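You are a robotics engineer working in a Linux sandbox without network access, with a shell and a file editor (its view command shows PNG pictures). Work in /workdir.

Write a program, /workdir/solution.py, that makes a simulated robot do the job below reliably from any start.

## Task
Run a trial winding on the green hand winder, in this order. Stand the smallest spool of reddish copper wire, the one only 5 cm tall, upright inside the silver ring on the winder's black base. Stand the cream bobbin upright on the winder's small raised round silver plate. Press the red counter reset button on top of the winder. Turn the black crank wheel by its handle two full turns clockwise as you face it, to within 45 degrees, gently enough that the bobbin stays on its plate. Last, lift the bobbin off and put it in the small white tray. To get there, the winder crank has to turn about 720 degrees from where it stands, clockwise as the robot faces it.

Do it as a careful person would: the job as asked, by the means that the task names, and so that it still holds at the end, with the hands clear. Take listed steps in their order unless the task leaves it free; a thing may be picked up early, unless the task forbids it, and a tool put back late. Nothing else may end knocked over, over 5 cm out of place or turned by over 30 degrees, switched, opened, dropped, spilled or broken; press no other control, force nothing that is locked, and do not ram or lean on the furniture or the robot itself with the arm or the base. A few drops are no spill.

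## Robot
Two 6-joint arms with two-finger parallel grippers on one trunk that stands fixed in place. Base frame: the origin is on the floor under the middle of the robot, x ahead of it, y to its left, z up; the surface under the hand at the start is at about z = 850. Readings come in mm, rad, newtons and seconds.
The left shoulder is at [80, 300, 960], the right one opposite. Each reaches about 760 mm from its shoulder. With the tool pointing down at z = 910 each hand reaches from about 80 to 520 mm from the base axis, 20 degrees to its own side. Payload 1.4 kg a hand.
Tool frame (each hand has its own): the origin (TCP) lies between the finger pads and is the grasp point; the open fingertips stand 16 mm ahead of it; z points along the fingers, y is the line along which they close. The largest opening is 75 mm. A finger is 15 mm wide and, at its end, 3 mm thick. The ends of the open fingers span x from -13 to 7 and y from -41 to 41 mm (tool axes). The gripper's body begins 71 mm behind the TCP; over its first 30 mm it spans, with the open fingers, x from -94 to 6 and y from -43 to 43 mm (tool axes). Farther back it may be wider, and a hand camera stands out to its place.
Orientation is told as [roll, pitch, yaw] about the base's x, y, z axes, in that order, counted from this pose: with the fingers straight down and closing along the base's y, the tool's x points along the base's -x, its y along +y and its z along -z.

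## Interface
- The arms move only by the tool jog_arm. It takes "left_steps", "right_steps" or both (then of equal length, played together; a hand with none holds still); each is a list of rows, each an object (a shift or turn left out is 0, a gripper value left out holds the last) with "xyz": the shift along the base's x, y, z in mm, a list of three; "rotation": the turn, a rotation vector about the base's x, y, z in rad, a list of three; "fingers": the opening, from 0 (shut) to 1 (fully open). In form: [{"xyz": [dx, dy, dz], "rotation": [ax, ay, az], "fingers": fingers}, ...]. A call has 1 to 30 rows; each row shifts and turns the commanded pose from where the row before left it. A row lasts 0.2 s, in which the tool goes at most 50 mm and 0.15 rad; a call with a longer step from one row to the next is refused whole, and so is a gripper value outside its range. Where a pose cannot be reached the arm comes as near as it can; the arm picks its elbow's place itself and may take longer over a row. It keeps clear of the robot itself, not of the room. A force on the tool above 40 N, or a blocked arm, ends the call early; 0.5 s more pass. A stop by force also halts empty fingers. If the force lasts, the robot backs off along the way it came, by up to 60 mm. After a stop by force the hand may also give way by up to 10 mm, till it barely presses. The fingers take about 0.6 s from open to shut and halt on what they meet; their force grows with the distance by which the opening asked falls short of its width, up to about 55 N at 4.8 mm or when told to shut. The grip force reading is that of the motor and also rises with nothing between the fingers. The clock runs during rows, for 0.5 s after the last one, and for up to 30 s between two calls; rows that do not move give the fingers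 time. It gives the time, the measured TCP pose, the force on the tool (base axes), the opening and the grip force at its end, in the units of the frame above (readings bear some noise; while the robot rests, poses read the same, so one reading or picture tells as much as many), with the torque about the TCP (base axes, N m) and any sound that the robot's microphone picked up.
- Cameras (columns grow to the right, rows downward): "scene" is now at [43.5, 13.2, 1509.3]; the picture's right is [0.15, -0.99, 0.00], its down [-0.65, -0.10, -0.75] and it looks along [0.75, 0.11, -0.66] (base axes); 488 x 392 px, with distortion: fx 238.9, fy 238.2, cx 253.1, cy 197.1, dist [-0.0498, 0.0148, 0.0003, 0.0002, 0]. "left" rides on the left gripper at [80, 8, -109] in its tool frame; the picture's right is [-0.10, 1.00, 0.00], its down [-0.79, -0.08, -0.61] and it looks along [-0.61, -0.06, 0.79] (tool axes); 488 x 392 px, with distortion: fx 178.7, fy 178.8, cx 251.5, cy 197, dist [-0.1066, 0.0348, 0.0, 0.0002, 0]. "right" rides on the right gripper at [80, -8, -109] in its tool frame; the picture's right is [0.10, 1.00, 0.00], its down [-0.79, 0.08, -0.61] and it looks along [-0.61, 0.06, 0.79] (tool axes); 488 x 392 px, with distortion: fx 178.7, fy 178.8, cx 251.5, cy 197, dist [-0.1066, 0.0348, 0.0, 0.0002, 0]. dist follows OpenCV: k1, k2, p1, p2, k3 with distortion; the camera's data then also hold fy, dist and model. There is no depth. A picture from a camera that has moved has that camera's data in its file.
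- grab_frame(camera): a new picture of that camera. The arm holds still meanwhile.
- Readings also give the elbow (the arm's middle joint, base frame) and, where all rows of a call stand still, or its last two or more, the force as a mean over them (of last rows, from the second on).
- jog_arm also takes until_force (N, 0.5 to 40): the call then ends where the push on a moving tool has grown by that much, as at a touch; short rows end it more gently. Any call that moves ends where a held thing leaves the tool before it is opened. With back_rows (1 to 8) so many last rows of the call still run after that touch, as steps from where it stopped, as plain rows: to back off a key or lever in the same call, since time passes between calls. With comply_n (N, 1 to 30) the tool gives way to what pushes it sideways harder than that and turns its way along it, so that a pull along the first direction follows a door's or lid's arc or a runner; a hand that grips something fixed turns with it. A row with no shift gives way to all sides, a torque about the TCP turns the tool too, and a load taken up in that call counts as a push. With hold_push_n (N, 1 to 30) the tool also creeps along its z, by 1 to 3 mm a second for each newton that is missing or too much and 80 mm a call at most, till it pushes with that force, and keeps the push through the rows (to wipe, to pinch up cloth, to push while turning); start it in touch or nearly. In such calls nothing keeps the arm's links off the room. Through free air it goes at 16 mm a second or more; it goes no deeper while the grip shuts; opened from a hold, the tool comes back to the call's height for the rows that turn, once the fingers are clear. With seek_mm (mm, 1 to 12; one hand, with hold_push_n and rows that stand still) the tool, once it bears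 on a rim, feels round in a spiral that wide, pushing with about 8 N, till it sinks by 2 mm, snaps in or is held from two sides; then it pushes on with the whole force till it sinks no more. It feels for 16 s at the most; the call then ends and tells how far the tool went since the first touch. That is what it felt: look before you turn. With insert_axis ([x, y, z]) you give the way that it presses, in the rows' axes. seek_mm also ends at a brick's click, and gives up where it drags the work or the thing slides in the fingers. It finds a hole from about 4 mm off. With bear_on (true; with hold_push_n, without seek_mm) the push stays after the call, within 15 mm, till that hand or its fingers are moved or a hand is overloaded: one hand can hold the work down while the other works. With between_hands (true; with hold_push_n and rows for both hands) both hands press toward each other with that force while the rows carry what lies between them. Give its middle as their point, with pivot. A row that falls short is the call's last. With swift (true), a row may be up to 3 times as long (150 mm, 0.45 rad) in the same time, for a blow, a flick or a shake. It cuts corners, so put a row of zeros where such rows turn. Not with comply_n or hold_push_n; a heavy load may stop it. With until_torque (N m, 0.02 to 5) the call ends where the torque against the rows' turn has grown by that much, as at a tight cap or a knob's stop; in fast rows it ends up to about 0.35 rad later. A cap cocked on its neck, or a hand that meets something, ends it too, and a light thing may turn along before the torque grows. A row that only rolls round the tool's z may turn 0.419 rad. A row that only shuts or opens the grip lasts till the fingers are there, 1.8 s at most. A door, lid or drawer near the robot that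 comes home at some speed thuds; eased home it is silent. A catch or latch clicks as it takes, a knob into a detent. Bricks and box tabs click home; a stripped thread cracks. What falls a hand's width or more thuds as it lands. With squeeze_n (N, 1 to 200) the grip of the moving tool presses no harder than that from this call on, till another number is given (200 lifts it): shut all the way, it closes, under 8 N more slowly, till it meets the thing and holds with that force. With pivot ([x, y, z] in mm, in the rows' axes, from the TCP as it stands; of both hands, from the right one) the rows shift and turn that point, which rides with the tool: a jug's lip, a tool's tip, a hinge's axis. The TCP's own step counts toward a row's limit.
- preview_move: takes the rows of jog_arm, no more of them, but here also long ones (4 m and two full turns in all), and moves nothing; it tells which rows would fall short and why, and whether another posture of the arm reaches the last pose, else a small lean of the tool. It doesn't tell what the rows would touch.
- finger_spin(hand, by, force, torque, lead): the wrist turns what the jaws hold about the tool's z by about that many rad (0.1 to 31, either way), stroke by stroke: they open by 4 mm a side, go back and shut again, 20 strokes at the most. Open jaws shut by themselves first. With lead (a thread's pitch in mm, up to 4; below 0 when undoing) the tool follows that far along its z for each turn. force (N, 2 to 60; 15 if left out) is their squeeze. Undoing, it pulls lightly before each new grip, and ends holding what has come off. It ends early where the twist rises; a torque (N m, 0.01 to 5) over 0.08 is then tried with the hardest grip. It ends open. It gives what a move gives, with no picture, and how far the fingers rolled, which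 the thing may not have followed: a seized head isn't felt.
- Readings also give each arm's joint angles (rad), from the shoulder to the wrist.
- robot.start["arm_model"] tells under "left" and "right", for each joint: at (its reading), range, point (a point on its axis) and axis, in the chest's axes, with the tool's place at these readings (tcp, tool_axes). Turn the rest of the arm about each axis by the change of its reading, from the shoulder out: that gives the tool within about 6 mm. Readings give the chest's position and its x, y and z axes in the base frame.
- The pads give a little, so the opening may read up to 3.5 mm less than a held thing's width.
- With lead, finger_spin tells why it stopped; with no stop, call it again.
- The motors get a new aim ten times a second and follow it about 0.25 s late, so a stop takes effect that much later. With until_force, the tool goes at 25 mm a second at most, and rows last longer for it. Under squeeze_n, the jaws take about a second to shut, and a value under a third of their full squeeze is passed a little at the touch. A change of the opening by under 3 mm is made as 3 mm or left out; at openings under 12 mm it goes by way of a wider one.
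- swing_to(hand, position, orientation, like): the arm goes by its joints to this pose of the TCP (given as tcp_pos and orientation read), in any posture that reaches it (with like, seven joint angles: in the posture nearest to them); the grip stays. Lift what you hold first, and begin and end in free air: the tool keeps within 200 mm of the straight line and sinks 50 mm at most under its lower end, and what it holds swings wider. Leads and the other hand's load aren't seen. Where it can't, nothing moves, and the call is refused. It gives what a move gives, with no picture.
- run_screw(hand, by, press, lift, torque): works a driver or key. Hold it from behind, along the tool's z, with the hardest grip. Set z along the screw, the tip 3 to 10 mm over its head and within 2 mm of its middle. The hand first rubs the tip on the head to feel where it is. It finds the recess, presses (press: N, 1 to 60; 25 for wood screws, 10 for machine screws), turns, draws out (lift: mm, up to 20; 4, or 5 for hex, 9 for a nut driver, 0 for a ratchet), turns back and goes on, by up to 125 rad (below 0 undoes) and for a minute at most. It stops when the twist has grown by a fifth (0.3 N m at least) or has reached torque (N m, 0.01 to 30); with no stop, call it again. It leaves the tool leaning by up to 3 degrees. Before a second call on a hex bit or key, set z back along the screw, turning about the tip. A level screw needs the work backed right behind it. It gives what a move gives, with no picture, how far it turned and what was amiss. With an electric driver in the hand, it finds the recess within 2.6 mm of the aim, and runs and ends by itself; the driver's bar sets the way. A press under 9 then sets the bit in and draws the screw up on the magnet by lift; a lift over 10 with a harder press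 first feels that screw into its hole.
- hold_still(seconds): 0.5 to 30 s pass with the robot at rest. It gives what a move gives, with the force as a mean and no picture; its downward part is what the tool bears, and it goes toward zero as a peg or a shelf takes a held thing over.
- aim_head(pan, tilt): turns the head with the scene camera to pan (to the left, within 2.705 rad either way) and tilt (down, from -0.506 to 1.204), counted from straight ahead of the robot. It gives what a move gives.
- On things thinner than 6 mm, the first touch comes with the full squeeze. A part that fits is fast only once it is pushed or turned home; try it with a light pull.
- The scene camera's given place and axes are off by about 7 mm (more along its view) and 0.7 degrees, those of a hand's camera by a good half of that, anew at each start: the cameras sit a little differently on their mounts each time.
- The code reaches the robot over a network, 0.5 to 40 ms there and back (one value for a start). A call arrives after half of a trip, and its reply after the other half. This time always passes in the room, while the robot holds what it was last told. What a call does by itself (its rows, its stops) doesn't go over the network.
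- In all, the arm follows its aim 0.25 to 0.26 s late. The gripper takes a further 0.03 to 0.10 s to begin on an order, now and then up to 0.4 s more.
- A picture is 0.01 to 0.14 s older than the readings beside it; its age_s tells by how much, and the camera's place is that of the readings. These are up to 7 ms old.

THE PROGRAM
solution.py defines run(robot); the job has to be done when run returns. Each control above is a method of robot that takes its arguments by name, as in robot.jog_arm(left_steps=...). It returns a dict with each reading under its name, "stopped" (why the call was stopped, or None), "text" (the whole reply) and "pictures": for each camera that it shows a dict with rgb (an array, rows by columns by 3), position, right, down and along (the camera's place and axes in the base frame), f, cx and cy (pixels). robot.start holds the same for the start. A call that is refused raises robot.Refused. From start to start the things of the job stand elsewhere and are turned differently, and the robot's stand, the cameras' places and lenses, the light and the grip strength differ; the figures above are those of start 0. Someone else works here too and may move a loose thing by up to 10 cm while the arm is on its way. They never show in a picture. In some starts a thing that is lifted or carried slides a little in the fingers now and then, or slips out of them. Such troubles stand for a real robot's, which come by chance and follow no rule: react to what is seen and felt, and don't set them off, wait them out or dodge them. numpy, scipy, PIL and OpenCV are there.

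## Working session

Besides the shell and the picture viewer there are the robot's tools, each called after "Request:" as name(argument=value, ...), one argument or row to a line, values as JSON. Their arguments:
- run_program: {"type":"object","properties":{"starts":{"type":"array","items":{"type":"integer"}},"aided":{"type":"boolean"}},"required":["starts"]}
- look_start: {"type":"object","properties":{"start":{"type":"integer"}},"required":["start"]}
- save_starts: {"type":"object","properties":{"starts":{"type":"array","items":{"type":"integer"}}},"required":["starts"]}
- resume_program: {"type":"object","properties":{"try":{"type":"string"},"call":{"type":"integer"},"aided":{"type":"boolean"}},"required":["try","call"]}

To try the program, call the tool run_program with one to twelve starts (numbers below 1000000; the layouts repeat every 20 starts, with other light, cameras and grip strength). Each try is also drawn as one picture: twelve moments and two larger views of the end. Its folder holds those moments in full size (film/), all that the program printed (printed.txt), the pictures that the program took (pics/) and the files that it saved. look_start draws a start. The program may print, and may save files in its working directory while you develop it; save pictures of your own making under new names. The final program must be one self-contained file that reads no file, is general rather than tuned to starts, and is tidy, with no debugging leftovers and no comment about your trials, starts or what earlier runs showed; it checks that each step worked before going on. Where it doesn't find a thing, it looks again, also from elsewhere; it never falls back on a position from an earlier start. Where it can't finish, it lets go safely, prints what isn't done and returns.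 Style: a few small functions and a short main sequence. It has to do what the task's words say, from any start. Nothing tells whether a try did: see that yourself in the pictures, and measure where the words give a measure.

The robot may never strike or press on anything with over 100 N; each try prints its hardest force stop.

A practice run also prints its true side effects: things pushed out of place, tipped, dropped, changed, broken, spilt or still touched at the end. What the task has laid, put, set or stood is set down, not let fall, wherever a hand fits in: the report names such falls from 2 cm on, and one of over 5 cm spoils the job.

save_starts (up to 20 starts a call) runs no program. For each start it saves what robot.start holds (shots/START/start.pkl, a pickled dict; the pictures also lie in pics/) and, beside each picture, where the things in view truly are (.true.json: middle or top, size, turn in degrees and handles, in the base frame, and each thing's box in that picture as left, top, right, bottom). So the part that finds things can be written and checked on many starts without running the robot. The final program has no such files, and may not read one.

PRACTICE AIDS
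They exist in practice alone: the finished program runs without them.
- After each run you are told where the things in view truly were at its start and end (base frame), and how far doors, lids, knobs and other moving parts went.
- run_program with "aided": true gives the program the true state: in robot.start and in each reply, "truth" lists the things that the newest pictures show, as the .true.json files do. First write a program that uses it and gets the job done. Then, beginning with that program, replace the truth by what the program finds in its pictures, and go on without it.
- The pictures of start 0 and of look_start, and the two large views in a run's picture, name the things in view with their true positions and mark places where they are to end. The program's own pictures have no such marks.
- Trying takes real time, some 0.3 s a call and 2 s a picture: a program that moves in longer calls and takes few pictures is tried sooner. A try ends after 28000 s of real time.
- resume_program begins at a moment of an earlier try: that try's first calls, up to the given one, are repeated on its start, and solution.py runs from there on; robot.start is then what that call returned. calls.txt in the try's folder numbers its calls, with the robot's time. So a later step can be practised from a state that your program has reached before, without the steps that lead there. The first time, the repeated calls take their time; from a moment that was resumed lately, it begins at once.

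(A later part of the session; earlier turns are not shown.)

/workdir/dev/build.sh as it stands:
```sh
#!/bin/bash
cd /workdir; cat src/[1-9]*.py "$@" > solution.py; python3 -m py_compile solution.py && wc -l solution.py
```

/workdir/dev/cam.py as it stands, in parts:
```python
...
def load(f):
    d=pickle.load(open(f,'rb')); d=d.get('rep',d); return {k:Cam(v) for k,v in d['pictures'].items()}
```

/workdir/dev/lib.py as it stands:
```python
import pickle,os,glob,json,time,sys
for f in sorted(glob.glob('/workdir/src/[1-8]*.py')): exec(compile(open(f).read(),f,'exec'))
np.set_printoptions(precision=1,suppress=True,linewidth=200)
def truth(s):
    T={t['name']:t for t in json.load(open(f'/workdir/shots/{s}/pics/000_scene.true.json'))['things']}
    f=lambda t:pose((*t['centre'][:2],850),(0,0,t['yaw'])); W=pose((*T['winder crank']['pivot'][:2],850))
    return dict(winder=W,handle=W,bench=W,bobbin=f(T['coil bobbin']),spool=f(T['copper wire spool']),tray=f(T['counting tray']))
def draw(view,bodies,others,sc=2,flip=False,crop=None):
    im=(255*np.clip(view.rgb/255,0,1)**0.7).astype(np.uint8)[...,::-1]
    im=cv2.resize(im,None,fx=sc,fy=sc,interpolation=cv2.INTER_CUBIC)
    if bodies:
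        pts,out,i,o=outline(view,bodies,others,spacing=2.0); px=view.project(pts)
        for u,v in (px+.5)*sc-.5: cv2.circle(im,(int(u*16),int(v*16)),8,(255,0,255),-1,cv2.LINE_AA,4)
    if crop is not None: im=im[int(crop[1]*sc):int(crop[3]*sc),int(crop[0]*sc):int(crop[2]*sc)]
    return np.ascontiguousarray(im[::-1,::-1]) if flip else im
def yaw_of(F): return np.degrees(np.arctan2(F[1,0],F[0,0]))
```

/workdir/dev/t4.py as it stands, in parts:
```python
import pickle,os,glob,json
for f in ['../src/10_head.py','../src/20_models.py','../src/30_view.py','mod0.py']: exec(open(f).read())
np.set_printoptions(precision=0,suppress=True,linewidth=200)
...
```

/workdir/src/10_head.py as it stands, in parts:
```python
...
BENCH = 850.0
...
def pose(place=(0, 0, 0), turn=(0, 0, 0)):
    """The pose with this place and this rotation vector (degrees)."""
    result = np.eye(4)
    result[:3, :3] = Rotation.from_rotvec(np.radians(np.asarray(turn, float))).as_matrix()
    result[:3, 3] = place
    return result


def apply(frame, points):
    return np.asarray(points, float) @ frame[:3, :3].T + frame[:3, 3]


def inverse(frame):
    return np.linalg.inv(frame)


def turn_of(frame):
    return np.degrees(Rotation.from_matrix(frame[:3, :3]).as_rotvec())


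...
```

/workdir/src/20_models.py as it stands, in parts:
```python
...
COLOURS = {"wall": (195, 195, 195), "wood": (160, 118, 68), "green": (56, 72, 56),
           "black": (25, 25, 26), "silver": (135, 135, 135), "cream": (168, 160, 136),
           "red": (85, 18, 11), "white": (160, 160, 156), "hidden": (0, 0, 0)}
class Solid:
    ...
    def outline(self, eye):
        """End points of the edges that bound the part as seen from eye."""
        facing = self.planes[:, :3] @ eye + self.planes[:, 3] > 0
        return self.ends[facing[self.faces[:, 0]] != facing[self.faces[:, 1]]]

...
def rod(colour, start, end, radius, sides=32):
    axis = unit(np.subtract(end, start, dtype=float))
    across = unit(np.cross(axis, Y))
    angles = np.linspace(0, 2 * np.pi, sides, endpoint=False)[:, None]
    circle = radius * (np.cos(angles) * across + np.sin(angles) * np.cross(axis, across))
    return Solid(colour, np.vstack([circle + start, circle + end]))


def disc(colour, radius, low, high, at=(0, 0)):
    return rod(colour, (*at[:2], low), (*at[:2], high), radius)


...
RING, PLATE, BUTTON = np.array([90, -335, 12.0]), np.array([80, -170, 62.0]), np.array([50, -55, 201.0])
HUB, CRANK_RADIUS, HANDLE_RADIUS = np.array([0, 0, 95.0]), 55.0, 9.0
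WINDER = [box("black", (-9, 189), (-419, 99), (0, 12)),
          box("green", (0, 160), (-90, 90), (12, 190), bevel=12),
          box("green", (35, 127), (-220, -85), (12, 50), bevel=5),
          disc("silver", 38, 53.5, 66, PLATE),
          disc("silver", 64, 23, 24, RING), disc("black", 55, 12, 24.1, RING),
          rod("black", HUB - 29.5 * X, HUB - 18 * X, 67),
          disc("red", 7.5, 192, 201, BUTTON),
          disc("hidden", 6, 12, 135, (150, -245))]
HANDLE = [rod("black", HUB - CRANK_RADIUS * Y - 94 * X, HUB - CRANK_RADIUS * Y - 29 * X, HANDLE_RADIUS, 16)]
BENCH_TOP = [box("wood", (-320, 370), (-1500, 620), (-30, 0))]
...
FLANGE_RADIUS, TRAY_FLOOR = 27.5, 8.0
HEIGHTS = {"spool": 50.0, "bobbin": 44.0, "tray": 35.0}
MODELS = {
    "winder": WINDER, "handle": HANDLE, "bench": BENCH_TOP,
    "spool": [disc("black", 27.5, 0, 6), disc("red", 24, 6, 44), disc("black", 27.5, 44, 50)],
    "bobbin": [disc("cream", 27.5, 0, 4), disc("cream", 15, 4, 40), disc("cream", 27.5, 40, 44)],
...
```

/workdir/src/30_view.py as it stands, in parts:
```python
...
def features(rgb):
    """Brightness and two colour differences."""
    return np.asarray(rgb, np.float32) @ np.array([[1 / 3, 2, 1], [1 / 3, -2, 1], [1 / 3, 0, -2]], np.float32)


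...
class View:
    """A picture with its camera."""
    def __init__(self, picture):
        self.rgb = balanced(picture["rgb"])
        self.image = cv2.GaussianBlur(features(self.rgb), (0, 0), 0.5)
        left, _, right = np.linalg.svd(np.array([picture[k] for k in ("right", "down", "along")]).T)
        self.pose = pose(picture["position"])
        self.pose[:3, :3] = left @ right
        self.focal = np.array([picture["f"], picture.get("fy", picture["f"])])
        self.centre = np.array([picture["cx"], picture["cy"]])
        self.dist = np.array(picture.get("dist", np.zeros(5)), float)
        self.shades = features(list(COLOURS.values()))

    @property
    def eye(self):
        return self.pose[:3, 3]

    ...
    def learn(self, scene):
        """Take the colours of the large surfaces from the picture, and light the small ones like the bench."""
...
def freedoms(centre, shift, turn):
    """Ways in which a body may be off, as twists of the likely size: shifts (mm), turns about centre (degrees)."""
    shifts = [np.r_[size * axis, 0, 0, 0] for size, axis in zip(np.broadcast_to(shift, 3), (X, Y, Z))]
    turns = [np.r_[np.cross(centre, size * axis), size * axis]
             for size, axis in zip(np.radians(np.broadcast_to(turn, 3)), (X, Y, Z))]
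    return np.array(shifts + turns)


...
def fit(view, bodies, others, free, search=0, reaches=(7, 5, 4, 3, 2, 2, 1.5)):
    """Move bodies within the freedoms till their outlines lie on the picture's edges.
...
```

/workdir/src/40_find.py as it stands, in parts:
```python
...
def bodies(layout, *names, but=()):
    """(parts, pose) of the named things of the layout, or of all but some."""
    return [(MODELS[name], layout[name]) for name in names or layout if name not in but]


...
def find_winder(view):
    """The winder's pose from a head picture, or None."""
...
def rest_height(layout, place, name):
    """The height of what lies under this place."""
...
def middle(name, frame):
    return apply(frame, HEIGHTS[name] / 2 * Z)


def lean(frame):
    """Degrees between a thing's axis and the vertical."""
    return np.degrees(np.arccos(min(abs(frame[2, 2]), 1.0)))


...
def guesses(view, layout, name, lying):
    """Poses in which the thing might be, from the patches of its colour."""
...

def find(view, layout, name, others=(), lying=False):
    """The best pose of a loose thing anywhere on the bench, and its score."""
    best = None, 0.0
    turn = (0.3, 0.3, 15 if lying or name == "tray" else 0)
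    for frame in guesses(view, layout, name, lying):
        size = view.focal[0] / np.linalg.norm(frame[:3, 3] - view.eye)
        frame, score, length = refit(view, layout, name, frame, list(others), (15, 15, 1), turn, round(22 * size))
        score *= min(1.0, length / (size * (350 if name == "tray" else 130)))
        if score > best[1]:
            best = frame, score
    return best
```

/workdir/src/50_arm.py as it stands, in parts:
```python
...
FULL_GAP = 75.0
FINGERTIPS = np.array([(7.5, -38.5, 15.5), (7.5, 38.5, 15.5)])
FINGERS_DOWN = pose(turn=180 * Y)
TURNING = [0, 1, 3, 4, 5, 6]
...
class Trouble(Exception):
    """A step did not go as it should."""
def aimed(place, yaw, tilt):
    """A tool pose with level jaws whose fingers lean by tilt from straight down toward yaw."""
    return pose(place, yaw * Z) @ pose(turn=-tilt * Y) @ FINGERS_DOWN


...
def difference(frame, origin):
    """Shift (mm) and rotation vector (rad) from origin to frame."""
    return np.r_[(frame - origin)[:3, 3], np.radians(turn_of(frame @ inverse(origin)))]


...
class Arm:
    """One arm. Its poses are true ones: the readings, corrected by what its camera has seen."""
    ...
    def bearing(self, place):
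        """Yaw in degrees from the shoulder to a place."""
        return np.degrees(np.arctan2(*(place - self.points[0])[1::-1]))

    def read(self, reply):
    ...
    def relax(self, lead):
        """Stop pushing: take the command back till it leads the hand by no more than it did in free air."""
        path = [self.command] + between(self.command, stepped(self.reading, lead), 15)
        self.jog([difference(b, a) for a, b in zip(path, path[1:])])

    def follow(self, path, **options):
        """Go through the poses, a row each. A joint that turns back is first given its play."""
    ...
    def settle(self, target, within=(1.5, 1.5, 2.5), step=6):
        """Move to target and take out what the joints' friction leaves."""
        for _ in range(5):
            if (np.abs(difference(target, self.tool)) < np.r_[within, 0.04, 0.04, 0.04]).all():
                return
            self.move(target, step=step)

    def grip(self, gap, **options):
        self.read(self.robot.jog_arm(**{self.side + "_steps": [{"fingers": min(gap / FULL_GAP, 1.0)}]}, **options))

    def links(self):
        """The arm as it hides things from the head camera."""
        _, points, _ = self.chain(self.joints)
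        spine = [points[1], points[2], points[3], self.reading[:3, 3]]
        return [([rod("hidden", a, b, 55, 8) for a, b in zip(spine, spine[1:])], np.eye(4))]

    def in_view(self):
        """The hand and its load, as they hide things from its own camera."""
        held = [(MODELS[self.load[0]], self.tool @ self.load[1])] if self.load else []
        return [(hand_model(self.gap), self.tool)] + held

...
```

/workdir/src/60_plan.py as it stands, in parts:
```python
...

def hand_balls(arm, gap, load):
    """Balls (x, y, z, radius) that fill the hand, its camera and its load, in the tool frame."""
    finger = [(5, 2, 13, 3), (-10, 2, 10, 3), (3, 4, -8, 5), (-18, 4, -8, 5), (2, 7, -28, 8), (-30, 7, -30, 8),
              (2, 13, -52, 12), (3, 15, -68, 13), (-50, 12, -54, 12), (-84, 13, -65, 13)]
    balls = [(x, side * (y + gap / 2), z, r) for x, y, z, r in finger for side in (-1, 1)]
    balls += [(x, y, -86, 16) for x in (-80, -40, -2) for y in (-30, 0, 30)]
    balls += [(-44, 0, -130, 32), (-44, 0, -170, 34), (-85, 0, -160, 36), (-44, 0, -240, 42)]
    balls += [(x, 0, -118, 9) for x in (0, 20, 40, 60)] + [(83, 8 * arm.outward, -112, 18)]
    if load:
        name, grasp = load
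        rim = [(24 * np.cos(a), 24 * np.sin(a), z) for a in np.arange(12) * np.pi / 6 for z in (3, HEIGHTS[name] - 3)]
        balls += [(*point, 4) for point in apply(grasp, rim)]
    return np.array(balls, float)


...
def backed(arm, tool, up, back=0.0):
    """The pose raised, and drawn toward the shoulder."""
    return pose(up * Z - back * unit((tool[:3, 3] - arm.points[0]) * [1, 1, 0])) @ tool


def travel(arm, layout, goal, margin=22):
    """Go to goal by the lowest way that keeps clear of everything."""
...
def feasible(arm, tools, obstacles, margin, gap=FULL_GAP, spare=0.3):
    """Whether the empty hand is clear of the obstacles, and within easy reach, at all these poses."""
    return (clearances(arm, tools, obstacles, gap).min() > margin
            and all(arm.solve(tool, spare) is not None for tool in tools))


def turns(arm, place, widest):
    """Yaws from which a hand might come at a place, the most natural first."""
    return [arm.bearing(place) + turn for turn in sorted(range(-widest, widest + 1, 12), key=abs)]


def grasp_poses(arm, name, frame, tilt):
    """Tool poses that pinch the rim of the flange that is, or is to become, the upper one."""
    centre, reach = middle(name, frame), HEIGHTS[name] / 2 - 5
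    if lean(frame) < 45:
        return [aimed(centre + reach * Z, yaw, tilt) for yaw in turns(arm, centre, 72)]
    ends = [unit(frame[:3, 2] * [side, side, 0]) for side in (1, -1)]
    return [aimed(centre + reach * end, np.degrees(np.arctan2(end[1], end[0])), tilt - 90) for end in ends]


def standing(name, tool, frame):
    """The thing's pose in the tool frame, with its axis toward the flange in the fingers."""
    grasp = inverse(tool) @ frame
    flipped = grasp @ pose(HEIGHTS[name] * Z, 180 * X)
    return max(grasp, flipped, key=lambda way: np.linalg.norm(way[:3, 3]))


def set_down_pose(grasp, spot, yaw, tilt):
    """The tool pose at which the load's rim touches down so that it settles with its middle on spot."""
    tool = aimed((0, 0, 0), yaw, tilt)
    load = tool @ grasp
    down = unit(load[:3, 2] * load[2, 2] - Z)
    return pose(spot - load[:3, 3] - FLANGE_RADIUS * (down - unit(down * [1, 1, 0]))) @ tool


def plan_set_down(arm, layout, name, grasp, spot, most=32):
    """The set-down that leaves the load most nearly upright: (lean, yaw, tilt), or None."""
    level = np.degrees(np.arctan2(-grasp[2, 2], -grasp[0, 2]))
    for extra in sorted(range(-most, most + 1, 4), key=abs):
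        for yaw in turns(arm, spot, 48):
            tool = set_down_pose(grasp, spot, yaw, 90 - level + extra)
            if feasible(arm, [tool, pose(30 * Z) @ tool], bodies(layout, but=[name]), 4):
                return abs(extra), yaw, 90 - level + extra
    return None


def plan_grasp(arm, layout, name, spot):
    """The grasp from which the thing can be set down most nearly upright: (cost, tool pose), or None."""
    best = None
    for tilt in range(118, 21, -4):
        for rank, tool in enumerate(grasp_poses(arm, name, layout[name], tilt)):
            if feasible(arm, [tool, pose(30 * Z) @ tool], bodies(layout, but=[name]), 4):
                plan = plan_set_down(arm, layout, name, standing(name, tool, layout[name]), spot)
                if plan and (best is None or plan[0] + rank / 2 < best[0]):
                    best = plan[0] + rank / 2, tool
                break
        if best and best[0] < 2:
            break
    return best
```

```bash
cd /workdir; python3 - <<'E'
s=open('src/20_models.py').read()
s=s.replace('''          disc("red", 7.5, 192, 201, BUTTON),
''','')
s=s.replace('''    "winder": WINDER, "handle": HANDLE, "bench": BENCH_TOP,
''','''    "winder": WINDER, "handle": HANDLE, "bench": BENCH_TOP, "button": [disc("red", 7.5, 185, 201, BUTTON)],
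''')
open('src/20_models.py','w').write(s)

s=open('src/50_arm.py').read()
s=s.replace('''FINGERS_DOWN =''','''PINCH = np.array([-3.5, 0, 3])                          # the middle of the pads' ends
FINGERS_DOWN =''',1)
open('src/50_arm.py','w').write(s)

s=open('src/60_plan.py').read()
s=s.replace("HEIGHTS[name] / 2 - 5\n","HEIGHTS[name] / 2 - 2.5\n")
s=s.replace("return [aimed(centre + reach * Z, yaw, tilt) for","return [aimed(centre + reach * Z, yaw, tilt) @ pose(-PINCH) for")
s=s.replace('''    return [aimed(centre + reach * end, np.degrees(np.arctan2(end[1], end[0])), tilt - 90) for end in ends]''','''    return [aimed(centre + reach * end, np.degrees(np.arctan2(end[1], end[0])), tilt - 90) @ pose(-PINCH)
            for end in ends]''')
s=s.replace("bodies(layout, but=[name]), 4)","bodies(layout, but=[name]), ROOM)")
s=s.replace('''def hand_balls(''','''ROOM = 8.0      # the least room that a plan leaves round the hand


def hand_balls(''',1)
s=s.replace("range(118, 21, -4)","range(118, 21, -3)")
open('src/60_plan.py','w').write(s)
E
cat > src/70_cell.py <<'E'


# ---------------------------------------------------------------- looking round

SEEN = 0.3      # the share of an outline that counts as seeing a thing
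GAZES = [(-0.1, 0.85), (0.3, 0.7), (-0.5, 0.75), (0.0, 1.1)]


class Cell:
    """The robot, and where it last saw the things on the bench."""

    def __init__(self, robot):
        self.robot, self.layout = robot, {}
        self.arms = [Arm(robot, "right"), Arm(robot, "left")]

    def park(self, arm):
        """Take a hand aside, out of the other's way and of the head camera's view."""
        rest = aimed((330, 490 * arm.outward, 1020), 35 * arm.outward, 20)
        if np.linalg.norm((rest - arm.tool)[:3, 3]) < 50:
            return
        if self.layout:
            travel(arm, self.layout, rest, margin=40)
        else:
            arm.move(pose(100 * Z) @ arm.tool, rest)

    def ready(self, arm):
        """Make room for an arm and, at its first use, measure its errors in front of the winder."""
        for other in self.arms:
            if other is not arm:
                self.park(other)
        for place in ((-200, -130 + 110 * arm.outward, 225), (-240, -130 + 170 * arm.outward, 260),
                      (-170, -130 + 60 * arm.outward, 240)):
            if not arm.calibrated:
                spot, aim = apply(self.layout["winder"], [place, (60, -140, 0)])
                yaw = (np.degrees(np.arctan2(*(aim - spot)[1::-1])) + arm.bearing(spot)) / 2
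                travel(arm, self.layout, aimed(spot, yaw, 58), margin=45)
                arm.check_mount()
                arm.look(self.layout, search=44, doubt=1.5)
                arm.calibrated = arm.look(self.layout).score > SEEN
        if not arm.calibrated:
            raise Trouble(f"the {arm.side} hand's camera doesn't find the winder")

    def head_view(self, gaze):
        """A head picture whose pose is corrected by the winder; None if that doesn't show."""
        self.robot.aim_head(pan=gaze[0], tilt=gaze[1])
        self.robot.hold_still(seconds=0.5)
        view = View(self.robot.grab_frame(camera="scene")["pictures"]["scene"])
        if not self.layout:
            frame = find_winder(view)
            if frame is None:
                return None
            self.layout.update(winder=frame, bench=frame, handle=frame, button=frame)
        view.hiding = [body for arm in self.arms for body in arm.links()]
        view.learn(bodies(self.layout) + view.hiding)
        motion, score, _ = fit(view, bodies(self.layout, "winder"), bodies(self.layout, but=["winder"]) + view.hiding,
                               freedoms(view.eye, 6, 0.7), 6)
        view.pose = inverse(motion) @ view.pose
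        return view if score > 0.25 else None

    def locate(self, view, name):
        """Look for a loose thing where it was, then anywhere; tells whether it shows in this view."""
        best = None, 0.0
        if name in self.layout:
            best = confirm(view, self.layout, name, self.layout[name], view.hiding)
        for lying in (False, True)[:1 + (name != "tray")]:
            if best[1] < SEEN + 0.12:
                best = max(best, find(view, self.layout, name, view.hiding, lying), key=lambda found: found[1])
        if best[1] > SEEN:
            self.layout[name] = best[0]
        return best[1] > SEEN

    def views(self):
        """Views of the bench: the head's in several directions, then each hand's from above."""
        for gaze in GAZES:
            yield self.head_view(gaze)
        for arm, shift in itertools.product(self.arms if self.layout else [], (0, 200)):
            self.ready(arm)
            spot = np.array([400, (300 - shift) * arm.outward, 1120])
            travel(arm, self.layout, aimed(spot, arm.bearing(spot), 15))
            view = arm.look(self.layout)
            view.hiding = arm.in_view()
            yield view

    def survey(self, *names):
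        """Find the named things, with the hands out of the way."""
        missing = list(names)
        for arm in self.arms:
            self.park(arm)
        for view in self.views():
            missing = [name for name in missing if view is None or not self.locate(view, name)]
            if not missing:
                return
        raise Trouble("can't find the " + (" and the ".join(missing) if self.layout else "winder"))

    def glance(self):
        """Note loose things that have been moved, as far as the arms let the head camera see them."""
        view = self.head_view(GAZES[0])
        for name in HEIGHTS:
            if view is not None and name in self.layout and in_sight(view, self.layout, name):
                known = self.layout[name]
                if self.locate(view, name) and np.linalg.norm((self.layout[name] - known)[:3, 3]) < 8:
                    self.layout[name] = known

    def see(self, arm, name):
        """Measure a thing with the hand's camera; gives its shift from where it was thought to be."""
        view = arm.look(self.layout)
        frame, score, length = refit(view, self.layout, name, self.layout[name], arm.in_view(),
                                     (9, 9, 5), (2, 2, 6), 14)
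        if score < SEEN or length < 60:
            raise Trouble(f"the {name} is not where it was")
        shift, self.layout[name] = middle(name, frame) - middle(name, self.layout[name]), frame
        return shift

    def see_load(self, arm):
        """Measure how the load sits in the fingers."""
        name, grasp = arm.load
        view = arm.look(self.layout)
        frame, score, _ = refit(view, self.layout, name, arm.tool @ grasp, arm.in_view()[:1], 7, 14, 14)
        if score < SEEN or arm.gap < 25:
            raise Trouble(f"the {name} is not in the fingers as it was")
        arm.load = name, inverse(arm.tool) @ frame
E
python3 - <<'E'
s=open('/workdir/src/40_find.py').read()
i=s.index('def find(view')
s=s[:i]+'''def confirm(view, layout, name, frame, others):
    """The pose near frame in which a loose thing may rest, and how well it shows there."""
    centre, lying = middle(name, frame), lean(frame) > 45
    floor = rest_height(layout, centre, name)
    frame = pose((*centre[:2], floor), Z * np.degrees(np.arctan2(*frame[1::-1, 2 if lying else 0])))
    if lying:
        frame = frame @ pose((-HEIGHTS[name] / 2, 0, FLANGE_RADIUS), 90 * Y)
    size = view.focal[0] / np.linalg.norm(centre - view.eye)
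    frame, score, length = refit(view, layout, name, frame, others, (15, 15, 1),
                                 (0.3, 0.3, 15 if lying or name == "tray" else 0), min(round(22 * size), 30))
    return frame, score * min(1.0, length / (size * (350 if name == "tray" else 130)))


def find(view, layout, name, others, lying):
    """The best pose of a loose thing anywhere on the bench, and its score."""
    return max((confirm(view, layout, name, frame, others) for frame in guesses(view, layout, name, lying)),
               key=lambda found: found[1], default=(None, 0.0))


def in_sight(view, layout, name):
    """Whether the arms leave most of a thing's outline free."""
    own, rest = bodies(layout, name), bodies(layout, but=[name])
    return len(outline(view, own, rest + view.hiding)[0]) > 0.6 * len(outline(view, own, rest)[0])
'''
open('/workdir/src/40_find.py','w').write(s)
s=open('/workdir/src/30_view.py').read()
s=s.replace('''        self.shades = features(list(COLOURS.values()))
''','''        self.shades, self.hiding = features(list(COLOURS.values())), []
''')
open('/workdir/src/30_view.py','w').write(s)
s=open('/workdir/src/50_arm.py').read()
s=s.replace('''        spine = [points[1], points[2], points[3], self.reading[:3, 3]]
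        return [([rod("hidden", a, b, 55, 8) for a, b in zip(spine, spine[1:])], np.eye(4))]''','''        spine = [points[1], points[2], points[3], apply(self.tool, (-44, 0, -75))]
        return [([rod("hidden", a, b, 55, 8) for a, b in zip(spine, spine[1:])], np.eye(4)),
                ([rod("hidden", (0, 0, -118), (100, 0, -112), 22, 8)], self.tool)] + self.in_view()''')
open('/workdir/src/50_arm.py','w').write(s)
E
cat > src/75_carry.py <<'E'


# ---------------------------------------------------------------- carrying

SQUEEZE = {"spool": 30, "bobbin": 12}


def seat(layout, where):
    """Where the middle of a thing's underside belongs."""
    if where == "tray":
        return np.r_[layout["tray"][:2, 3], BENCH + TRAY_FLOOR]
    return apply(layout["winder"], RING if where == "ring" else PLATE)


def is_seated(layout, name, where):
    frame = layout[name]
    if where == "tray":
        return (np.abs(apply(inverse(layout["tray"]), middle(name, frame))) < [50, 35, 45]).all()
    offset = middle(name, frame) - seat(layout, where) - HEIGHTS[name] / 2 * Z
    return lean(frame) < 4 and np.linalg.norm(offset[:2]) < (22 if where == "ring" else 8) and abs(offset[2]) < 5


def approach(cell, name, where):
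    """Bring the better hand near a thing, till it is seen to stay put; gives the arm and its grasp."""
    layout = cell.layout
    for _ in range(4):
        plans = [(plan_grasp(arm, layout, name, seat(layout, where)), arm) for arm in cell.arms]
        plans = [(plan[0] + 4 * (not arm.calibrated), plan[1], arm) for plan, arm in plans if plan]
        if not plans:
            raise Trouble(f"no hand can take the {name} to the {where}")
        _, tool, arm = min(plans, key=lambda plan: plan[0])
        if not arm.calibrated:
            cell.ready(arm)
            continue
        cell.ready(arm)
        before = dict(layout)
        travel(arm, layout, backed(arm, tool, 55, 45))
        cell.glance()
        if all(layout[thing] is before[thing] for thing in before):
            return arm, tool
    raise Trouble(f"the things round the {name} don't stay put")


def pick(cell, name, where):
    """Take a thing by the rim of its upper flange and lift it; gives the arm that holds it."""
    arm, tool = approach(cell, name, where)
    for height in (22, 0, 0):
        shift = cell.see(arm, name)
        if np.linalg.norm(shift) > 20:
            raise Trouble(f"the {name} has moved")
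        tool = pose(shift) @ tool
        arm.settle(pose(height * Z) @ tool, within=(2.5, 2.5, 4))
    arm.grip(0, squeeze_n=SQUEEZE[name])
    if not 45 < arm.gap < 60:
        raise Trouble(f"the fingers missed the {name}")
    arm.load = name, standing(name, arm.tool, cell.layout.pop(name))
    arm.move(pose(25 * Z) @ arm.tool, step=8)
    return arm


def bring(cell, arm, where):
    """Carry the load till it hangs just over its seat; gives the pose at which it touches down."""
    layout, name, plan = cell.layout, arm.load[0], None
    cell.see_load(arm)
    for height in (45, 15, 12):
        if plan is None or abs(lean(arm.tool @ arm.load[1]) - plan[0]) > 8:
            plan = plan_set_down(arm, layout, name, arm.load[1], seat(layout, where))
        if plan is None:
            raise Trouble(f"the {name} can't be set down from this hold")
        tool = set_down_pose(arm.load[1], seat(layout, where), *plan[1:])
        if height > 20:
            travel(arm, layout, pose(height * Z) @ tool)
            if where == "tray":
                cell.see(arm, "tray")
        else:
            arm.settle(pose(height * Z) @ tool, within=(1.5, 1.5, 7))
        cell.see_load(arm)
    return set_down_pose(arm.load[1], seat(layout, where), *plan[1:])


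def set_down(cell, arm, tool):
    """Lower the load till it rests, let it go and draw the hand away."""
    name, free = arm.load[0], arm.lead
    for _ in range(3):
        arm.move(pose(-4 * Z) @ tool, step=3)
        if (arm.tool - tool)[2, 3] < 2:
            break
    arm.relax(free)
    frame = arm.tool @ arm.load[1]
    arm.grip(arm.gap + 9)
    arm.load, cell.layout[name] = None, frame
    arm.grip(FULL_GAP)
    arm.move(backed(arm, arm.tool, 40, 30), step=8)


def deliver(cell, name, where):
    """Stand a thing on its seat, and see that it stands there."""
    if not is_seated(cell.layout, name, where):
        arm = pick(cell, name, where)
        set_down(cell, arm, bring(cell, arm, where))
        cell.layout[name] = pose(seat(cell.layout, where))
        cell.see(arm, name)
    if not is_seated(cell.layout, name, where):
        raise Trouble(f"the {name} doesn't stand right on the {where}")
E
cat > src/80_winder.py <<'E'


# ---------------------------------------------------------------- button and crank

def plan_press(cell):
    """The arm and the pose, as steep as it can reach, at which its shut fingertips touch the button."""
    top = apply(cell.layout["winder"], BUTTON)
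    for tilt, arm in itertools.product(range(45, 86, 5), cell.arms[::-1]):
        for yaw in turns(arm, top, 12):
            tool = aimed(top, yaw, tilt) @ pose(-FINGERTIPS.mean(0))
            if feasible(arm, [tool, pose(30 * Z) @ tool], bodies(cell.layout, but=["button"]), 6, gap=0, spare=0.5):
                return arm, tool
    raise Trouble("no hand reaches the button")


def press_button(cell):
    arm, tool = plan_press(cell)
    cell.ready(arm)
    arm.grip(0, squeeze_n=20)
    travel(arm, cell.layout, pose(30 * Z) @ tool)
    arm.look(cell.layout)
    arm.settle(pose(12 * Z) @ tool, within=(1.5, 1.5, 6))
    arm.look(cell.layout)
    arm.settle(pose(10 * Z) @ tool, within=(1.5, 1.5, 6))
    free, force = arm.lead, arm.force
    for _ in range(14):
        arm.move(pose(-10 * Z) @ tool, step=4)
        arm.look(cell.layout)
        say('   press tip',apply(inverse(cell.layout['winder'])@arm.tool,FINGERTIPS.mean(0))-BUTTON,yt(arm.tool),'F',arm.force-force,'lead',(arm.lead-free)[:3],tr('button'))
        if tr('button')['now']>3.7 or (arm.force-force)[2]>28: break
    arm.relax(free)
    arm.move(pose(30 * Z) @ tool, step=8)
    arm.grip(FULL_GAP)


STROKE = 60     # degrees that the crank turns in one hold, the hand rolling along with its fixed handle
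GRIP_DEPTH = -83


def handle_point(layout, angle):
    """Where the handle is held when the crank stands angle degrees clockwise from three o'clock."""
    return apply(layout["winder"], HUB + apply(pose(turn=angle * X), (GRIP_DEPTH, -CRANK_RADIUS, 0)))


def crank_pose(layout, angle, roll, tilt):
    turn = pose(turn=turn_of(layout["winder"]))
    return pose(handle_point(layout, angle)) @ turn @ pose(turn=roll * X) @ aimed(-3 * Z, 0, tilt)


def set_crank(layout, angle):
    layout["handle"] = layout["winder"] @ pose(HUB) @ pose(turn=angle * X) @ pose(-HUB)


def nearest_angle(angle, near):
    return near + (angle - near + 180) % 360 - 180


def plan_crank(cell):
    """The arm, its tilt and its roll at the start of a stroke, with which it can follow the whole circle."""
    obstacles = bodies(cell.layout, but=["handle"])
    for margin, arm, tilt, roll in itertools.product((12, 5), cell.arms[::-1], (48, 44, 40, 52, 36), (-30, -40, -50)):
        tools = [crank_pose(cell.layout, angle, arm.outward * (roll + STROKE / 2) + way * STROKE / 2, tilt)
                 for angle in range(0, 360, 30) for way in (-1, 0, 1)]
        if feasible(arm, tools, obstacles, margin, gap=30):
            return arm, tilt, arm.outward * (roll + STROKE / 2) - STROKE / 2
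    raise Trouble("no hand can follow the crank's handle round")


def read_crank(cell, arm, near):
    """The crank's angle within half a turn of near, seen from beside the wheel."""
    layout = cell.layout
    for place, yaw, tilt in (((-70, 180, 170), -70, 45), ((-90, 150, 210), -55, 40), ((-110, 120, 230), -45, 35)):
        tool = layout["winder"] @ aimed(np.multiply(place, (1, arm.outward, 1)), yaw * arm.outward, tilt)
        if not feasible(arm, [tool], bodies(layout), 20, spare=0.1):
            continue
        travel(arm, layout, tool, margin=30)
        view = arm.look({name: frame for name, frame in layout.items() if name != "handle"})
        hub, axis = apply(layout["winder"], HUB), layout["winder"][:3, 0]
        free = np.vstack([0.15 * np.r_[np.cross(hub, axis), axis], freedoms(hub, 1.5, 0)[:3]])
        found = []
        for angle in range(0, 360, 12):
            set_crank(layout, angle)
            motion, score, length = fit(view, bodies(layout, "handle"), bodies(layout, but=["handle"]) + arm.in_view(),
                                        free, reaches=(6, 4, 2, 1.5))
            found.append((score * min(1.0, length / 70), angle + turn_of(motion) @ axis))
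        score, angle = max(found)
        say('   crank',sorted(np.round(found,2).tolist())[::-1][:8],tr('crank'))
        set_crank(layout, angle if score > SEEN else near)
        if score > SEEN:
            return nearest_angle(angle, near)
    raise Trouble("can't see the crank's handle")


def stroke(cell, arm, angle, goal, roll, tilt):
    """Take the handle, turn it toward goal and let it go; gives the angle that it came to."""
    layout, free = cell.layout, arm.lead
    arm.grip(0, squeeze_n=35)
    if abs(arm.gap - 2 * HANDLE_RADIUS) > 4:
        raise Trouble("the fingers missed the crank's handle")
    tool = arm.tool
    first = min(angle + np.arange(-30, 31), key=lambda guess: (
        ((handle_point(layout, guess) - tool[:3, 3]) @ tool[:3, 1] / 2) ** 2 + ((guess - angle) / 6) ** 2))
    held, angle = apply(inverse(tool), handle_point(layout, first)), first
    for _ in range(4):
        steps = np.linspace(angle, goal, int(abs(goal - angle) / 4) + 2)[1:]
        stopped = arm.follow([crank_pose(layout, step, roll + min(step - first, STROKE + 8), tilt) for step in steps])
        _, y, z = apply(inverse(layout["winder"]) @ arm.tool, held) - HUB
        cell.crank = angle = nearest_angle(np.degrees(np.arctan2(-z, -y)), angle)
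        if stopped or abs(goal - angle) < 10:
            break
    gripped = arm.gap > 2 * HANDLE_RADIUS - 4
    if not stopped:
        arm.relax(free)
    arm.grip(42)
    set_crank(layout, angle)
    if stopped or not gripped or abs(goal - angle) > 30:
        raise Trouble(stopped or "the crank didn't follow the hand")
    return angle


def turn_crank(cell):
    layout = cell.layout
    arm, tilt, roll = plan_crank(cell)
    say('crank plan',arm.side,tilt,roll)
    cell.ready(arm)
    angle = read_crank(cell, arm, 0)
    end = angle + 720
    arm.grip(50)
    tool = crank_pose(layout, angle, 0, tilt)
    travel(arm, layout, backed(arm, tool, 50, 20))
    arm.look(layout)
    arm.settle(pose(20 * Z) @ tool, within=(3, 3, 6))
    arm.move(tool, step=8)
    while angle < end - 12:
        arm.settle(crank_pose(layout, angle, roll, tilt), within=(3, 3, 4), step=15)
        if end - angle > 500:
            arm.look(layout)
        angle = stroke(cell, arm, angle, min(angle + STROKE, end) if end - angle > STROKE + 12 else end, roll, tilt)
    arm.move(crank_pose(layout, angle, 0, tilt), step=15)
    arm.move(backed(arm, arm.tool, 50, 20), step=10)
    arm.grip(FULL_GAP)
    say('crank end',read_crank(cell, arm, angle))
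E
cat > dev/e8.py <<'E'

def run(robot):
    robot=Spy(robot); cell=Cell(robot); DBG['moves']=0; DBG['cell']=cell
    cell.survey("tray","spool","bobbin"); report()
    for f,a in((deliver,("spool","ring")),(deliver,("bobbin","plate")),(press_button,()),(turn_crank,()),(deliver,("bobbin","tray"))):
        say('==',f.__name__,a); f(cell,*a); report()
    cell.survey("tray","spool","bobbin"); report()
E
cat > dev/dbg.py <<'E'
import pickle, os, time
np.set_printoptions(precision=1,suppress=True,linewidth=200)
DBG={'n':0,'truth':{},'t':0,'moves':0}
NAMES={'spool':'copper wire spool','bobbin':'coil bobbin','tray':'counting tray','crank':'winder crank','spindle':'winding spindle','button':'counter reset button'}
def _truth(rep):
    if 'time_s' in rep: DBG['t']=rep['time_s']
    for t in rep.get('truth') or []:
        if t['name']=='copper wire spool' and t['size'][2]>70: continue
        DBG['truth'][t['name']]=dict(t,n=DBG['n'])
def tr(name):
    t=DBG['truth'].get(NAMES[name])
    return t and {k:t[k] for k in('centre','tilt','now','n') if k in t}
class Spy:
    def __init__(s,r): s.r=r; s.start=r.start; s.Refused=r.Refused; _truth(r.start)
    def __getattr__(s,k):
        f=getattr(s.r,k)
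        def g(**kw):
            rep=f(**kw); DBG['n']+=1; _truth(rep); DBG['rep']=rep
            if k=='grab_frame': DBG['pic']=rep['pictures'][kw['camera']]
            if rep.get('stopped'): say('STOP',rep['stopped'][:170])
            for line in rep.get('text','').split('\n'):
                if any(w in line.lower() for w in('sound','heard','click','thud')): say('SOUND',line[:200])
            return rep
        return g
def yt(T):
    y=T[:3,1]; yaw=np.degrees(np.arctan2(-y[0],y[1])); d=np.array([np.cos(np.radians(yaw)),np.sin(np.radians(yaw)),0])
    return np.array([yaw,np.degrees(np.arctan2(T[:3,2]@d,-T[2,2])),np.degrees(np.arcsin(y[2]))])
_LOG=open('log.txt','a')
def say(*a): print('[%d %.0fs]'%(DBG['n'],DBG['t']),*a,file=_LOG,flush=True)
def rel(name,frame):
    "estimate minus truth, in the winder's frame"
    t=tr(name); c=DBG['truth'].get('winder crank')
    if not t or not c: return ''
    return 'err %s tilt %s (n%d)'%(apply(inverse(DBG['cell'].layout['winder']),middle(name,frame))-(np.array(t['centre'])-[*c['pivot'][:2],850]),t.get('tilt'),t['n'])
def report():
    L=DBG['cell'].layout
    for n in HEIGHTS:
        if n in L: say('   *',n,middle(n,L[n]),'lean %.0f'%lean(L[n]),rel(n,L[n]))
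_look=Arm.look
def look(self,layout,*a,**k):
    before=self.tool; v=_look(self,layout,*a,**k); e=difference(self.tool,before)
    say('look',self.side,'%.2f'%v.score,'tool',self.tool[:3,3],yt(self.tool),'corr',e[:3],np.degrees(e[3:]))
    pickle.dump(dict(pic=DBG['pic'],pose=v.pose,before=before,tool=self.tool,mount=self.mount,layout=dict(layout),gap=self.gap,load=self.load,side=self.side,truth=dict(DBG['truth'])),open('look%03d.pkl'%DBG['n'],'wb'))
    return v
Arm.look=look
_mount=Arm.check_mount
def check_mount(self):
    m=self.mount; r=_mount(self); say('mount',self.side,r,(inverse(self.reading)@View(DBG['pic']).pose-self.mount)[:3,3]*-1); return r
Arm.check_mount=check_mount
_move=Arm.move
def move(self,*t,**k):
    _move(self,*t,**k)
    if DBG.get('moves',1): say('  move',self.side,t[-1][:3,3],'err',(self.tool-t[-1])[:3,3],'F',self.force,'el %.2f'%self.joints[2])
Arm.move=move
_refit=refit
def refit(view,layout,name,*a):
    r=_refit(view,layout,name,*a); DBG['fit']=r; return r
def _wrap(cls,name,after):
    old=getattr(cls,name)
    def new(self,*a,**k):
        r=None
        try:
            r=old(self,*a,**k); return r
        finally: after(self,r,*a)
    setattr(cls,name,new)
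_wrap(Cell,'see',lambda c,r,arm,n:say('   see',n,'%.2f %d'%DBG['fit'][1:],'shift',r,'lean %.1f'%lean(DBG['fit'][0]),rel(n,DBG['fit'][0])))
_wrap(Cell,'see_load',lambda c,r,arm:say('   load',arm.load[0],'%.2f %d'%DBG['fit'][1:],'gap',arm.gap,'top in tool',apply(inverse(arm.tool)@DBG['fit'][0],(HEIGHTS[arm.load[0]]-2.5)*Z),'lean %.1f'%lean(DBG['fit'][0]),rel(arm.load[0],DBG['fit'][0])))
_wrap(Cell,'locate',lambda c,r,v,n:say('   locate',n,r,*((middle(n,c.layout[n]),'lean %.0f'%lean(c.layout[n]),rel(n,c.layout[n])) if r else ())))
def _head(c,v,gaze):
    say('head',gaze,v is not None)
    pickle.dump(dict(pic=DBG['pic'],pose=v and v.pose,layout=dict(c.layout),arms=[(a.joints,a.bias,a.offset,a.gap,a.load) for a in c.arms],truth=dict(DBG['truth'])),open('head%03d.pkl'%DBG['n'],'wb'))
_wrap(Cell,'head_view',_head)
_stroke=stroke
def stroke(cell,arm,angle,goal,*a):
    r=_stroke(cell,arm,angle,goal,*a); say('   stroke %.0f -> %.0f: %.0f'%(angle,goal,r),arm.force); return r
def true_layout():
    T=DBG['truth']; f=lambda t:pose((*t['centre'][:2],850),(0,0,t['yaw'])); W=pose((*T['winder crank']['pivot'][:2],850))
    return dict(winder=W,handle=W,bench=W,button=W,bobbin=f(T['coil bobbin']),spool=f(T['copper wire spool']),tray=f(T['counting tray']))
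E
sed -i 's/winder=W,handle=W,bench=W,/winder=W,handle=W,bench=W,button=W,/' dev/lib.py
cat > dev/t8.py <<'E'
exec(open('/workdir/dev/lib.py').read())
class R: pass
for s in range(20):
    if s==3: continue
    r=R(); r.start=pickle.load(open(f'/workdir/shots/{s}/start.pkl','rb')); c=Cell(r); c.layout=L=truth(s); t=time.time()
    T=json.load(open(f'/workdir/shots/{s}/pics/000_scene.true.json'))['things']
    st=[x['centre'][:2] for x in T if 'damp' in x['name']]
    o='%2d spool %s stator %s'%(s,L['spool'][:2,3],st)
    L['spool']=pose(seat(L,'ring')); L['bobbin']=pose(seat(L,'plate'))
    a,tool=plan_press(c); o+=' press %s %.0f'%(a.side,np.degrees(np.arccos(-tool[2,2])))
    a,tilt,roll=plan_crank(c); o+=' crank %s %d %d'%(a.side,tilt,roll)
    for place, yaw, tilt in (((-70, 180, 170), -70, 45), ((-90, 150, 210), -55, 40), ((-110, 120, 230), -45, 35)):
        o+=' %s'%feasible(a,[L['winder']@aimed(place,yaw,tilt)],bodies(L),20,spare=0.1)
    print(o,'%.1fs'%(time.time()-t))
E
python3 dev/t8.py
```

```text
 0 spool [ 556. -139.] stator [[550.0, -643.0]] press left 80 crank left 48 -40 False False False 0.2s
 1 spool [ 523. -299.] stator [[500.0, -812.0]] press left 75 crank left 48 -40 True True True 0.1s
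 2 spool [ 527. -267.] stator [] press left 75 crank left 48 -30 False False False 0.1s
 4 spool [ 521. -249.] stator [] press left 65 crank left 48 -30 False True True 0.1s
 5 spool [502.  56.] stator [[550.0, -566.0]] press left 75 crank left 48 -30 False False False 0.1s
 6 spool [ 538. -212.] stator [[500.0, -649.0]] press left 65 crank left 48 -30 False True True 0.1s
 7 spool [ 496. -293.] stator [[500.0, -752.0]] press left 65 crank left 48 -30 False False True 0.1s
 8 spool [ 591. -224.] stator [] press left 75 crank left 48 -30 False False False 0.1s
 9 spool [ 451. -171.] stator [[550.0, -663.0]] press left 75 crank left 44 -30 False False False 0.3s
10 spool [ 517. -327.] stator [[500.0, -799.0]] press left 65 crank left 48 -30 False False True 0.1s
11 spool [522. -92.] stator [[500.0, -606.0]] press left 65 crank left 48 -30 False True True 0.1s
12 spool [ 549. -135.] stator [[500.0, -595.0]] press left 65 crank left 48 -30 False True True 0.1s
13 spool [ 506. -305.] stator [[500.0, -729.0]] press left 60 crank left 48 -30 False False False 0.1s
14 spool [ 552. -436.] stator [[500.0, -832.0]] press left 70 crank left 48 -30 True True True 0.1s
15 spool [ 582. -393.] stator [[550.0, -876.0]] press left 80 crank left 48 -40 False False False 0.2s
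16 spool [539.  23.] stator [[550.0, -578.0]] press left 75 crank left 40 -30 False False False 0.1s
17 spool [ 448. -180.] stator [[500.0, -606.0]] press left 65 crank left 48 -30 False False True 0.1s
18 spool [ 508. -376.] stator [[550.0, -840.0]] press left 75 crank left 48 -30 False False False 0.1s
19 spool [ 550. -301.] stator [[500.0, -762.0]] press left 65 crank left 48 -30 False False True 0.1s
```

```bash
cd /workdir
cat > dev/t9.py <<'E'
exec(open('/workdir/dev/lib.py').read())
class R: pass
V=[((-60,-200,160),70,62),((-70,-200,170),55,62),((-90,-190,190),45,55),((-60,-260,170),65,65),((-110,-170,210),45,50)]
for s in (0,1,2,4,7,8,13,14):
    r=R(); r.start=pickle.load(open(f'/workdir/shots/{s}/start.pkl','rb')); c=Cell(r); L=truth(s)
    L['spool']=pose(seat(L,'ring')); L['bobbin']=pose(seat(L,'plate')); a=c.arms[0]
    print(s,L['winder'][:2,3],[(feasible(a,[L['winder']@aimed(*v)],bodies(L),20,spare=0.15)) for v in V])
print([apply(aimed(*v),(80,-8,-109)) for v in V])
E
python3 dev/t9.py
```

```text
0 [650. 100.] [True, True, True, True, True]
1 [600.  50.] [True, True, True, True, True]
2 [650. 200.] [True, True, True, True, True]
4 [600. 150.] [True, True, True, True, True]
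7 [600. 200.] [True, True, True, True, True]
8 [650. 150.] [True, True, True, True, True]
13 [600. 250.] [True, True, True, True, True]
14 [600. 100.] [True, True, True, True, True]
[array([ -98.2, -328.5,  140.5]), array([-140.2, -314.2,  150.5]), array([-179.9, -291.2,  187. ]), array([-108.8, -383.6,  143.6]), array([-199.7, -271.1,  218.8])]
```

```bash
cd /workdir; python3 - <<'E'
s=open('src/80_winder.py').read()
i=s.index('def plan_crank(');j=s.index('def stroke(')
s=s[:i]+'''def plan_crank(cell):
    """The arm, its tilt and its roll in mid stroke, with which it can follow the whole circle."""
    obstacles = bodies(cell.layout, but=["handle"])
    for margin, arm, tilt, roll in itertools.product((12, 5), cell.arms[::-1], (48, 44, 40, 52, 36), (0, -10, -20)):
        tools = [crank_pose(cell.layout, angle, arm.outward * roll + way * STROKE / 2, tilt)
                 for angle in range(0, 360, 30) for way in (-1, 0, 1)]
        if feasible(arm, tools, obstacles, margin, gap=30):
            return arm, tilt, arm.outward * roll
    raise Trouble("no hand can follow the crank's handle round")


def read_crank(cell):
    """Measure the crank's angle, within half a turn of the one counted, from beside the wheel."""
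    arm, layout = cell.arms[0], cell.layout
    hub, axis = apply(layout["winder"], HUB), layout["winder"][:3, 0]
    free = np.vstack([0.15 * np.r_[np.cross(hub, axis), axis], freedoms(hub, 1.5, 0)[:3]])
    cell.ready(arm)
    for spot in (((-60, -200, 160), 70, 62), ((-60, -260, 200), 65, 55), ((-90, -190, 190), 45, 55)):
        travel(arm, layout, layout["winder"] @ aimed(*spot), margin=30)
        view, found = arm.look(layout), []
        for angle in range(0, 360, 12):
            set_crank(layout, angle)
            motion, score, length = fit(view, bodies(layout, "handle"), bodies(layout, but=["handle"]) + arm.in_view(),
                                        free, reaches=(6, 4, 2, 1.5))
            found.append((score * min(1.0, length / 70), angle + turn_of(motion) @ axis))
        score, angle = max(found)
        say('   crank',sorted(np.round(found,2).tolist())[::-1][:8],tr('crank'))
        if score > SEEN:
            cell.crank = nearest_angle(angle, cell.crank)
        set_crank(layout, cell.crank)
        if score > SEEN:
            return cell.crank
    raise Trouble("can't see the crank's handle")


def stroke(cell, arm, goal, roll, tilt):
    """Take the handle, turn it to goal with the hand rolling along from roll, and let it go."""
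    layout, free = cell.layout, arm.lead
    arm.grip(0, squeeze_n=35)
    if abs(arm.gap - 2 * HANDLE_RADIUS) > 4:
        raise Trouble("the fingers missed the crank's handle")
    tool = arm.tool
    first = min(cell.crank + np.arange(-30, 31), key=lambda guess: (
        ((handle_point(layout, guess) - tool[:3, 3]) @ tool[:3, 1] / 2) ** 2 + ((guess - cell.crank) / 6) ** 2))
    held, cell.crank = apply(inverse(tool), handle_point(layout, first)), first
    for _ in range(4):
        angles = np.linspace(cell.crank, goal, int(abs(goal - cell.crank) / 4) + 2)[1:]
        stopped = arm.follow([crank_pose(layout, angle, roll + np.clip(angle - first, -STROKE, STROKE), tilt)
                              for angle in angles])
        _, y, z = apply(inverse(layout["winder"]) @ arm.tool, held) - HUB
        cell.crank = nearest_angle(np.degrees(np.arctan2(-z, -y)), cell.crank)
        if stopped or abs(goal - cell.crank) < 10:
            break
    set_crank(layout, cell.crank)
    if stopped or arm.gap < 2 * HANDLE_RADIUS - 4 or abs(goal - cell.crank) > 30:
        raise Trouble(stopped or "the crank didn't follow the hand")
    arm.relax(free)
    arm.grip(42)


def wind(cell, end):
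    """Turn the crank to the angle end, stroke by stroke."""
    layout = cell.layout
    arm, tilt, roll = plan_crank(cell)
    say('crank plan',arm.side,tilt,roll)
    cell.ready(arm)
    arm.grip(50)
    tool = crank_pose(layout, cell.crank, 0, tilt)
    travel(arm, layout, backed(arm, tool, 50, 20))
    arm.look(layout)
    arm.settle(pose(20 * Z) @ tool, within=(3, 3, 6))
    arm.look(layout)
    arm.move(tool, step=8)
    while abs(end - cell.crank) > 12:
        turn = (end - cell.crank) / np.ceil(abs(end - cell.crank) / (STROKE + 5))
        arm.settle(crank_pose(layout, cell.crank, roll - turn / 2, tilt), within=(3, 3, 4), step=15)
        stroke(cell, arm, cell.crank + turn, roll - turn / 2, tilt)
    arm.move(crank_pose(layout, cell.crank, 0, tilt), step=15)
    arm.move(backed(arm, arm.tool, 50, 20), step=10)
    arm.grip(FULL_GAP)


def turn_crank(cell):
    """Two full turns from where the crank first stood; a later call goes on where this one was cut short."""
    angle = read_crank(cell)
    if cell.crank_end is None:
        cell.crank_end = angle + 720
    if abs(cell.crank_end - angle) > 20:
        wind(cell, cell.crank_end)
        if abs(cell.crank_end - read_crank(cell)) > 20:
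            raise Trouble(f"the crank is {cell.crank_end - cell.crank:.0f} degrees short of two turns")
'''
open('src/80_winder.py','w').write(s)
s=open('src/70_cell.py').read()
s=s.replace('''        self.arms = [Arm(robot, "right"), Arm(robot, "left")]
''','''        self.arms = [Arm(robot, "right"), Arm(robot, "left")]
        self.crank, self.crank_end = 0.0, None
''')
open('src/70_cell.py','w').write(s)
s=open('dev/dbg.py').read()
s=s.replace('''def stroke(cell,arm,angle,goal,*a):
    r=_stroke(cell,arm,angle,goal,*a); say('   stroke %.0f -> %.0f: %.0f'%(angle,goal,r),arm.force); return r''','''def stroke(cell,arm,goal,*a):
    angle=cell.crank; _stroke(cell,arm,goal,*a); say('   stroke %.0f -> %.0f: %.0f'%(angle,goal,cell.crank),arm.force)''')
open('dev/dbg.py','w').write(s)
E
dev/build.sh dev/dbg.py dev/e8.py
```

```text
1254 solution.py
```

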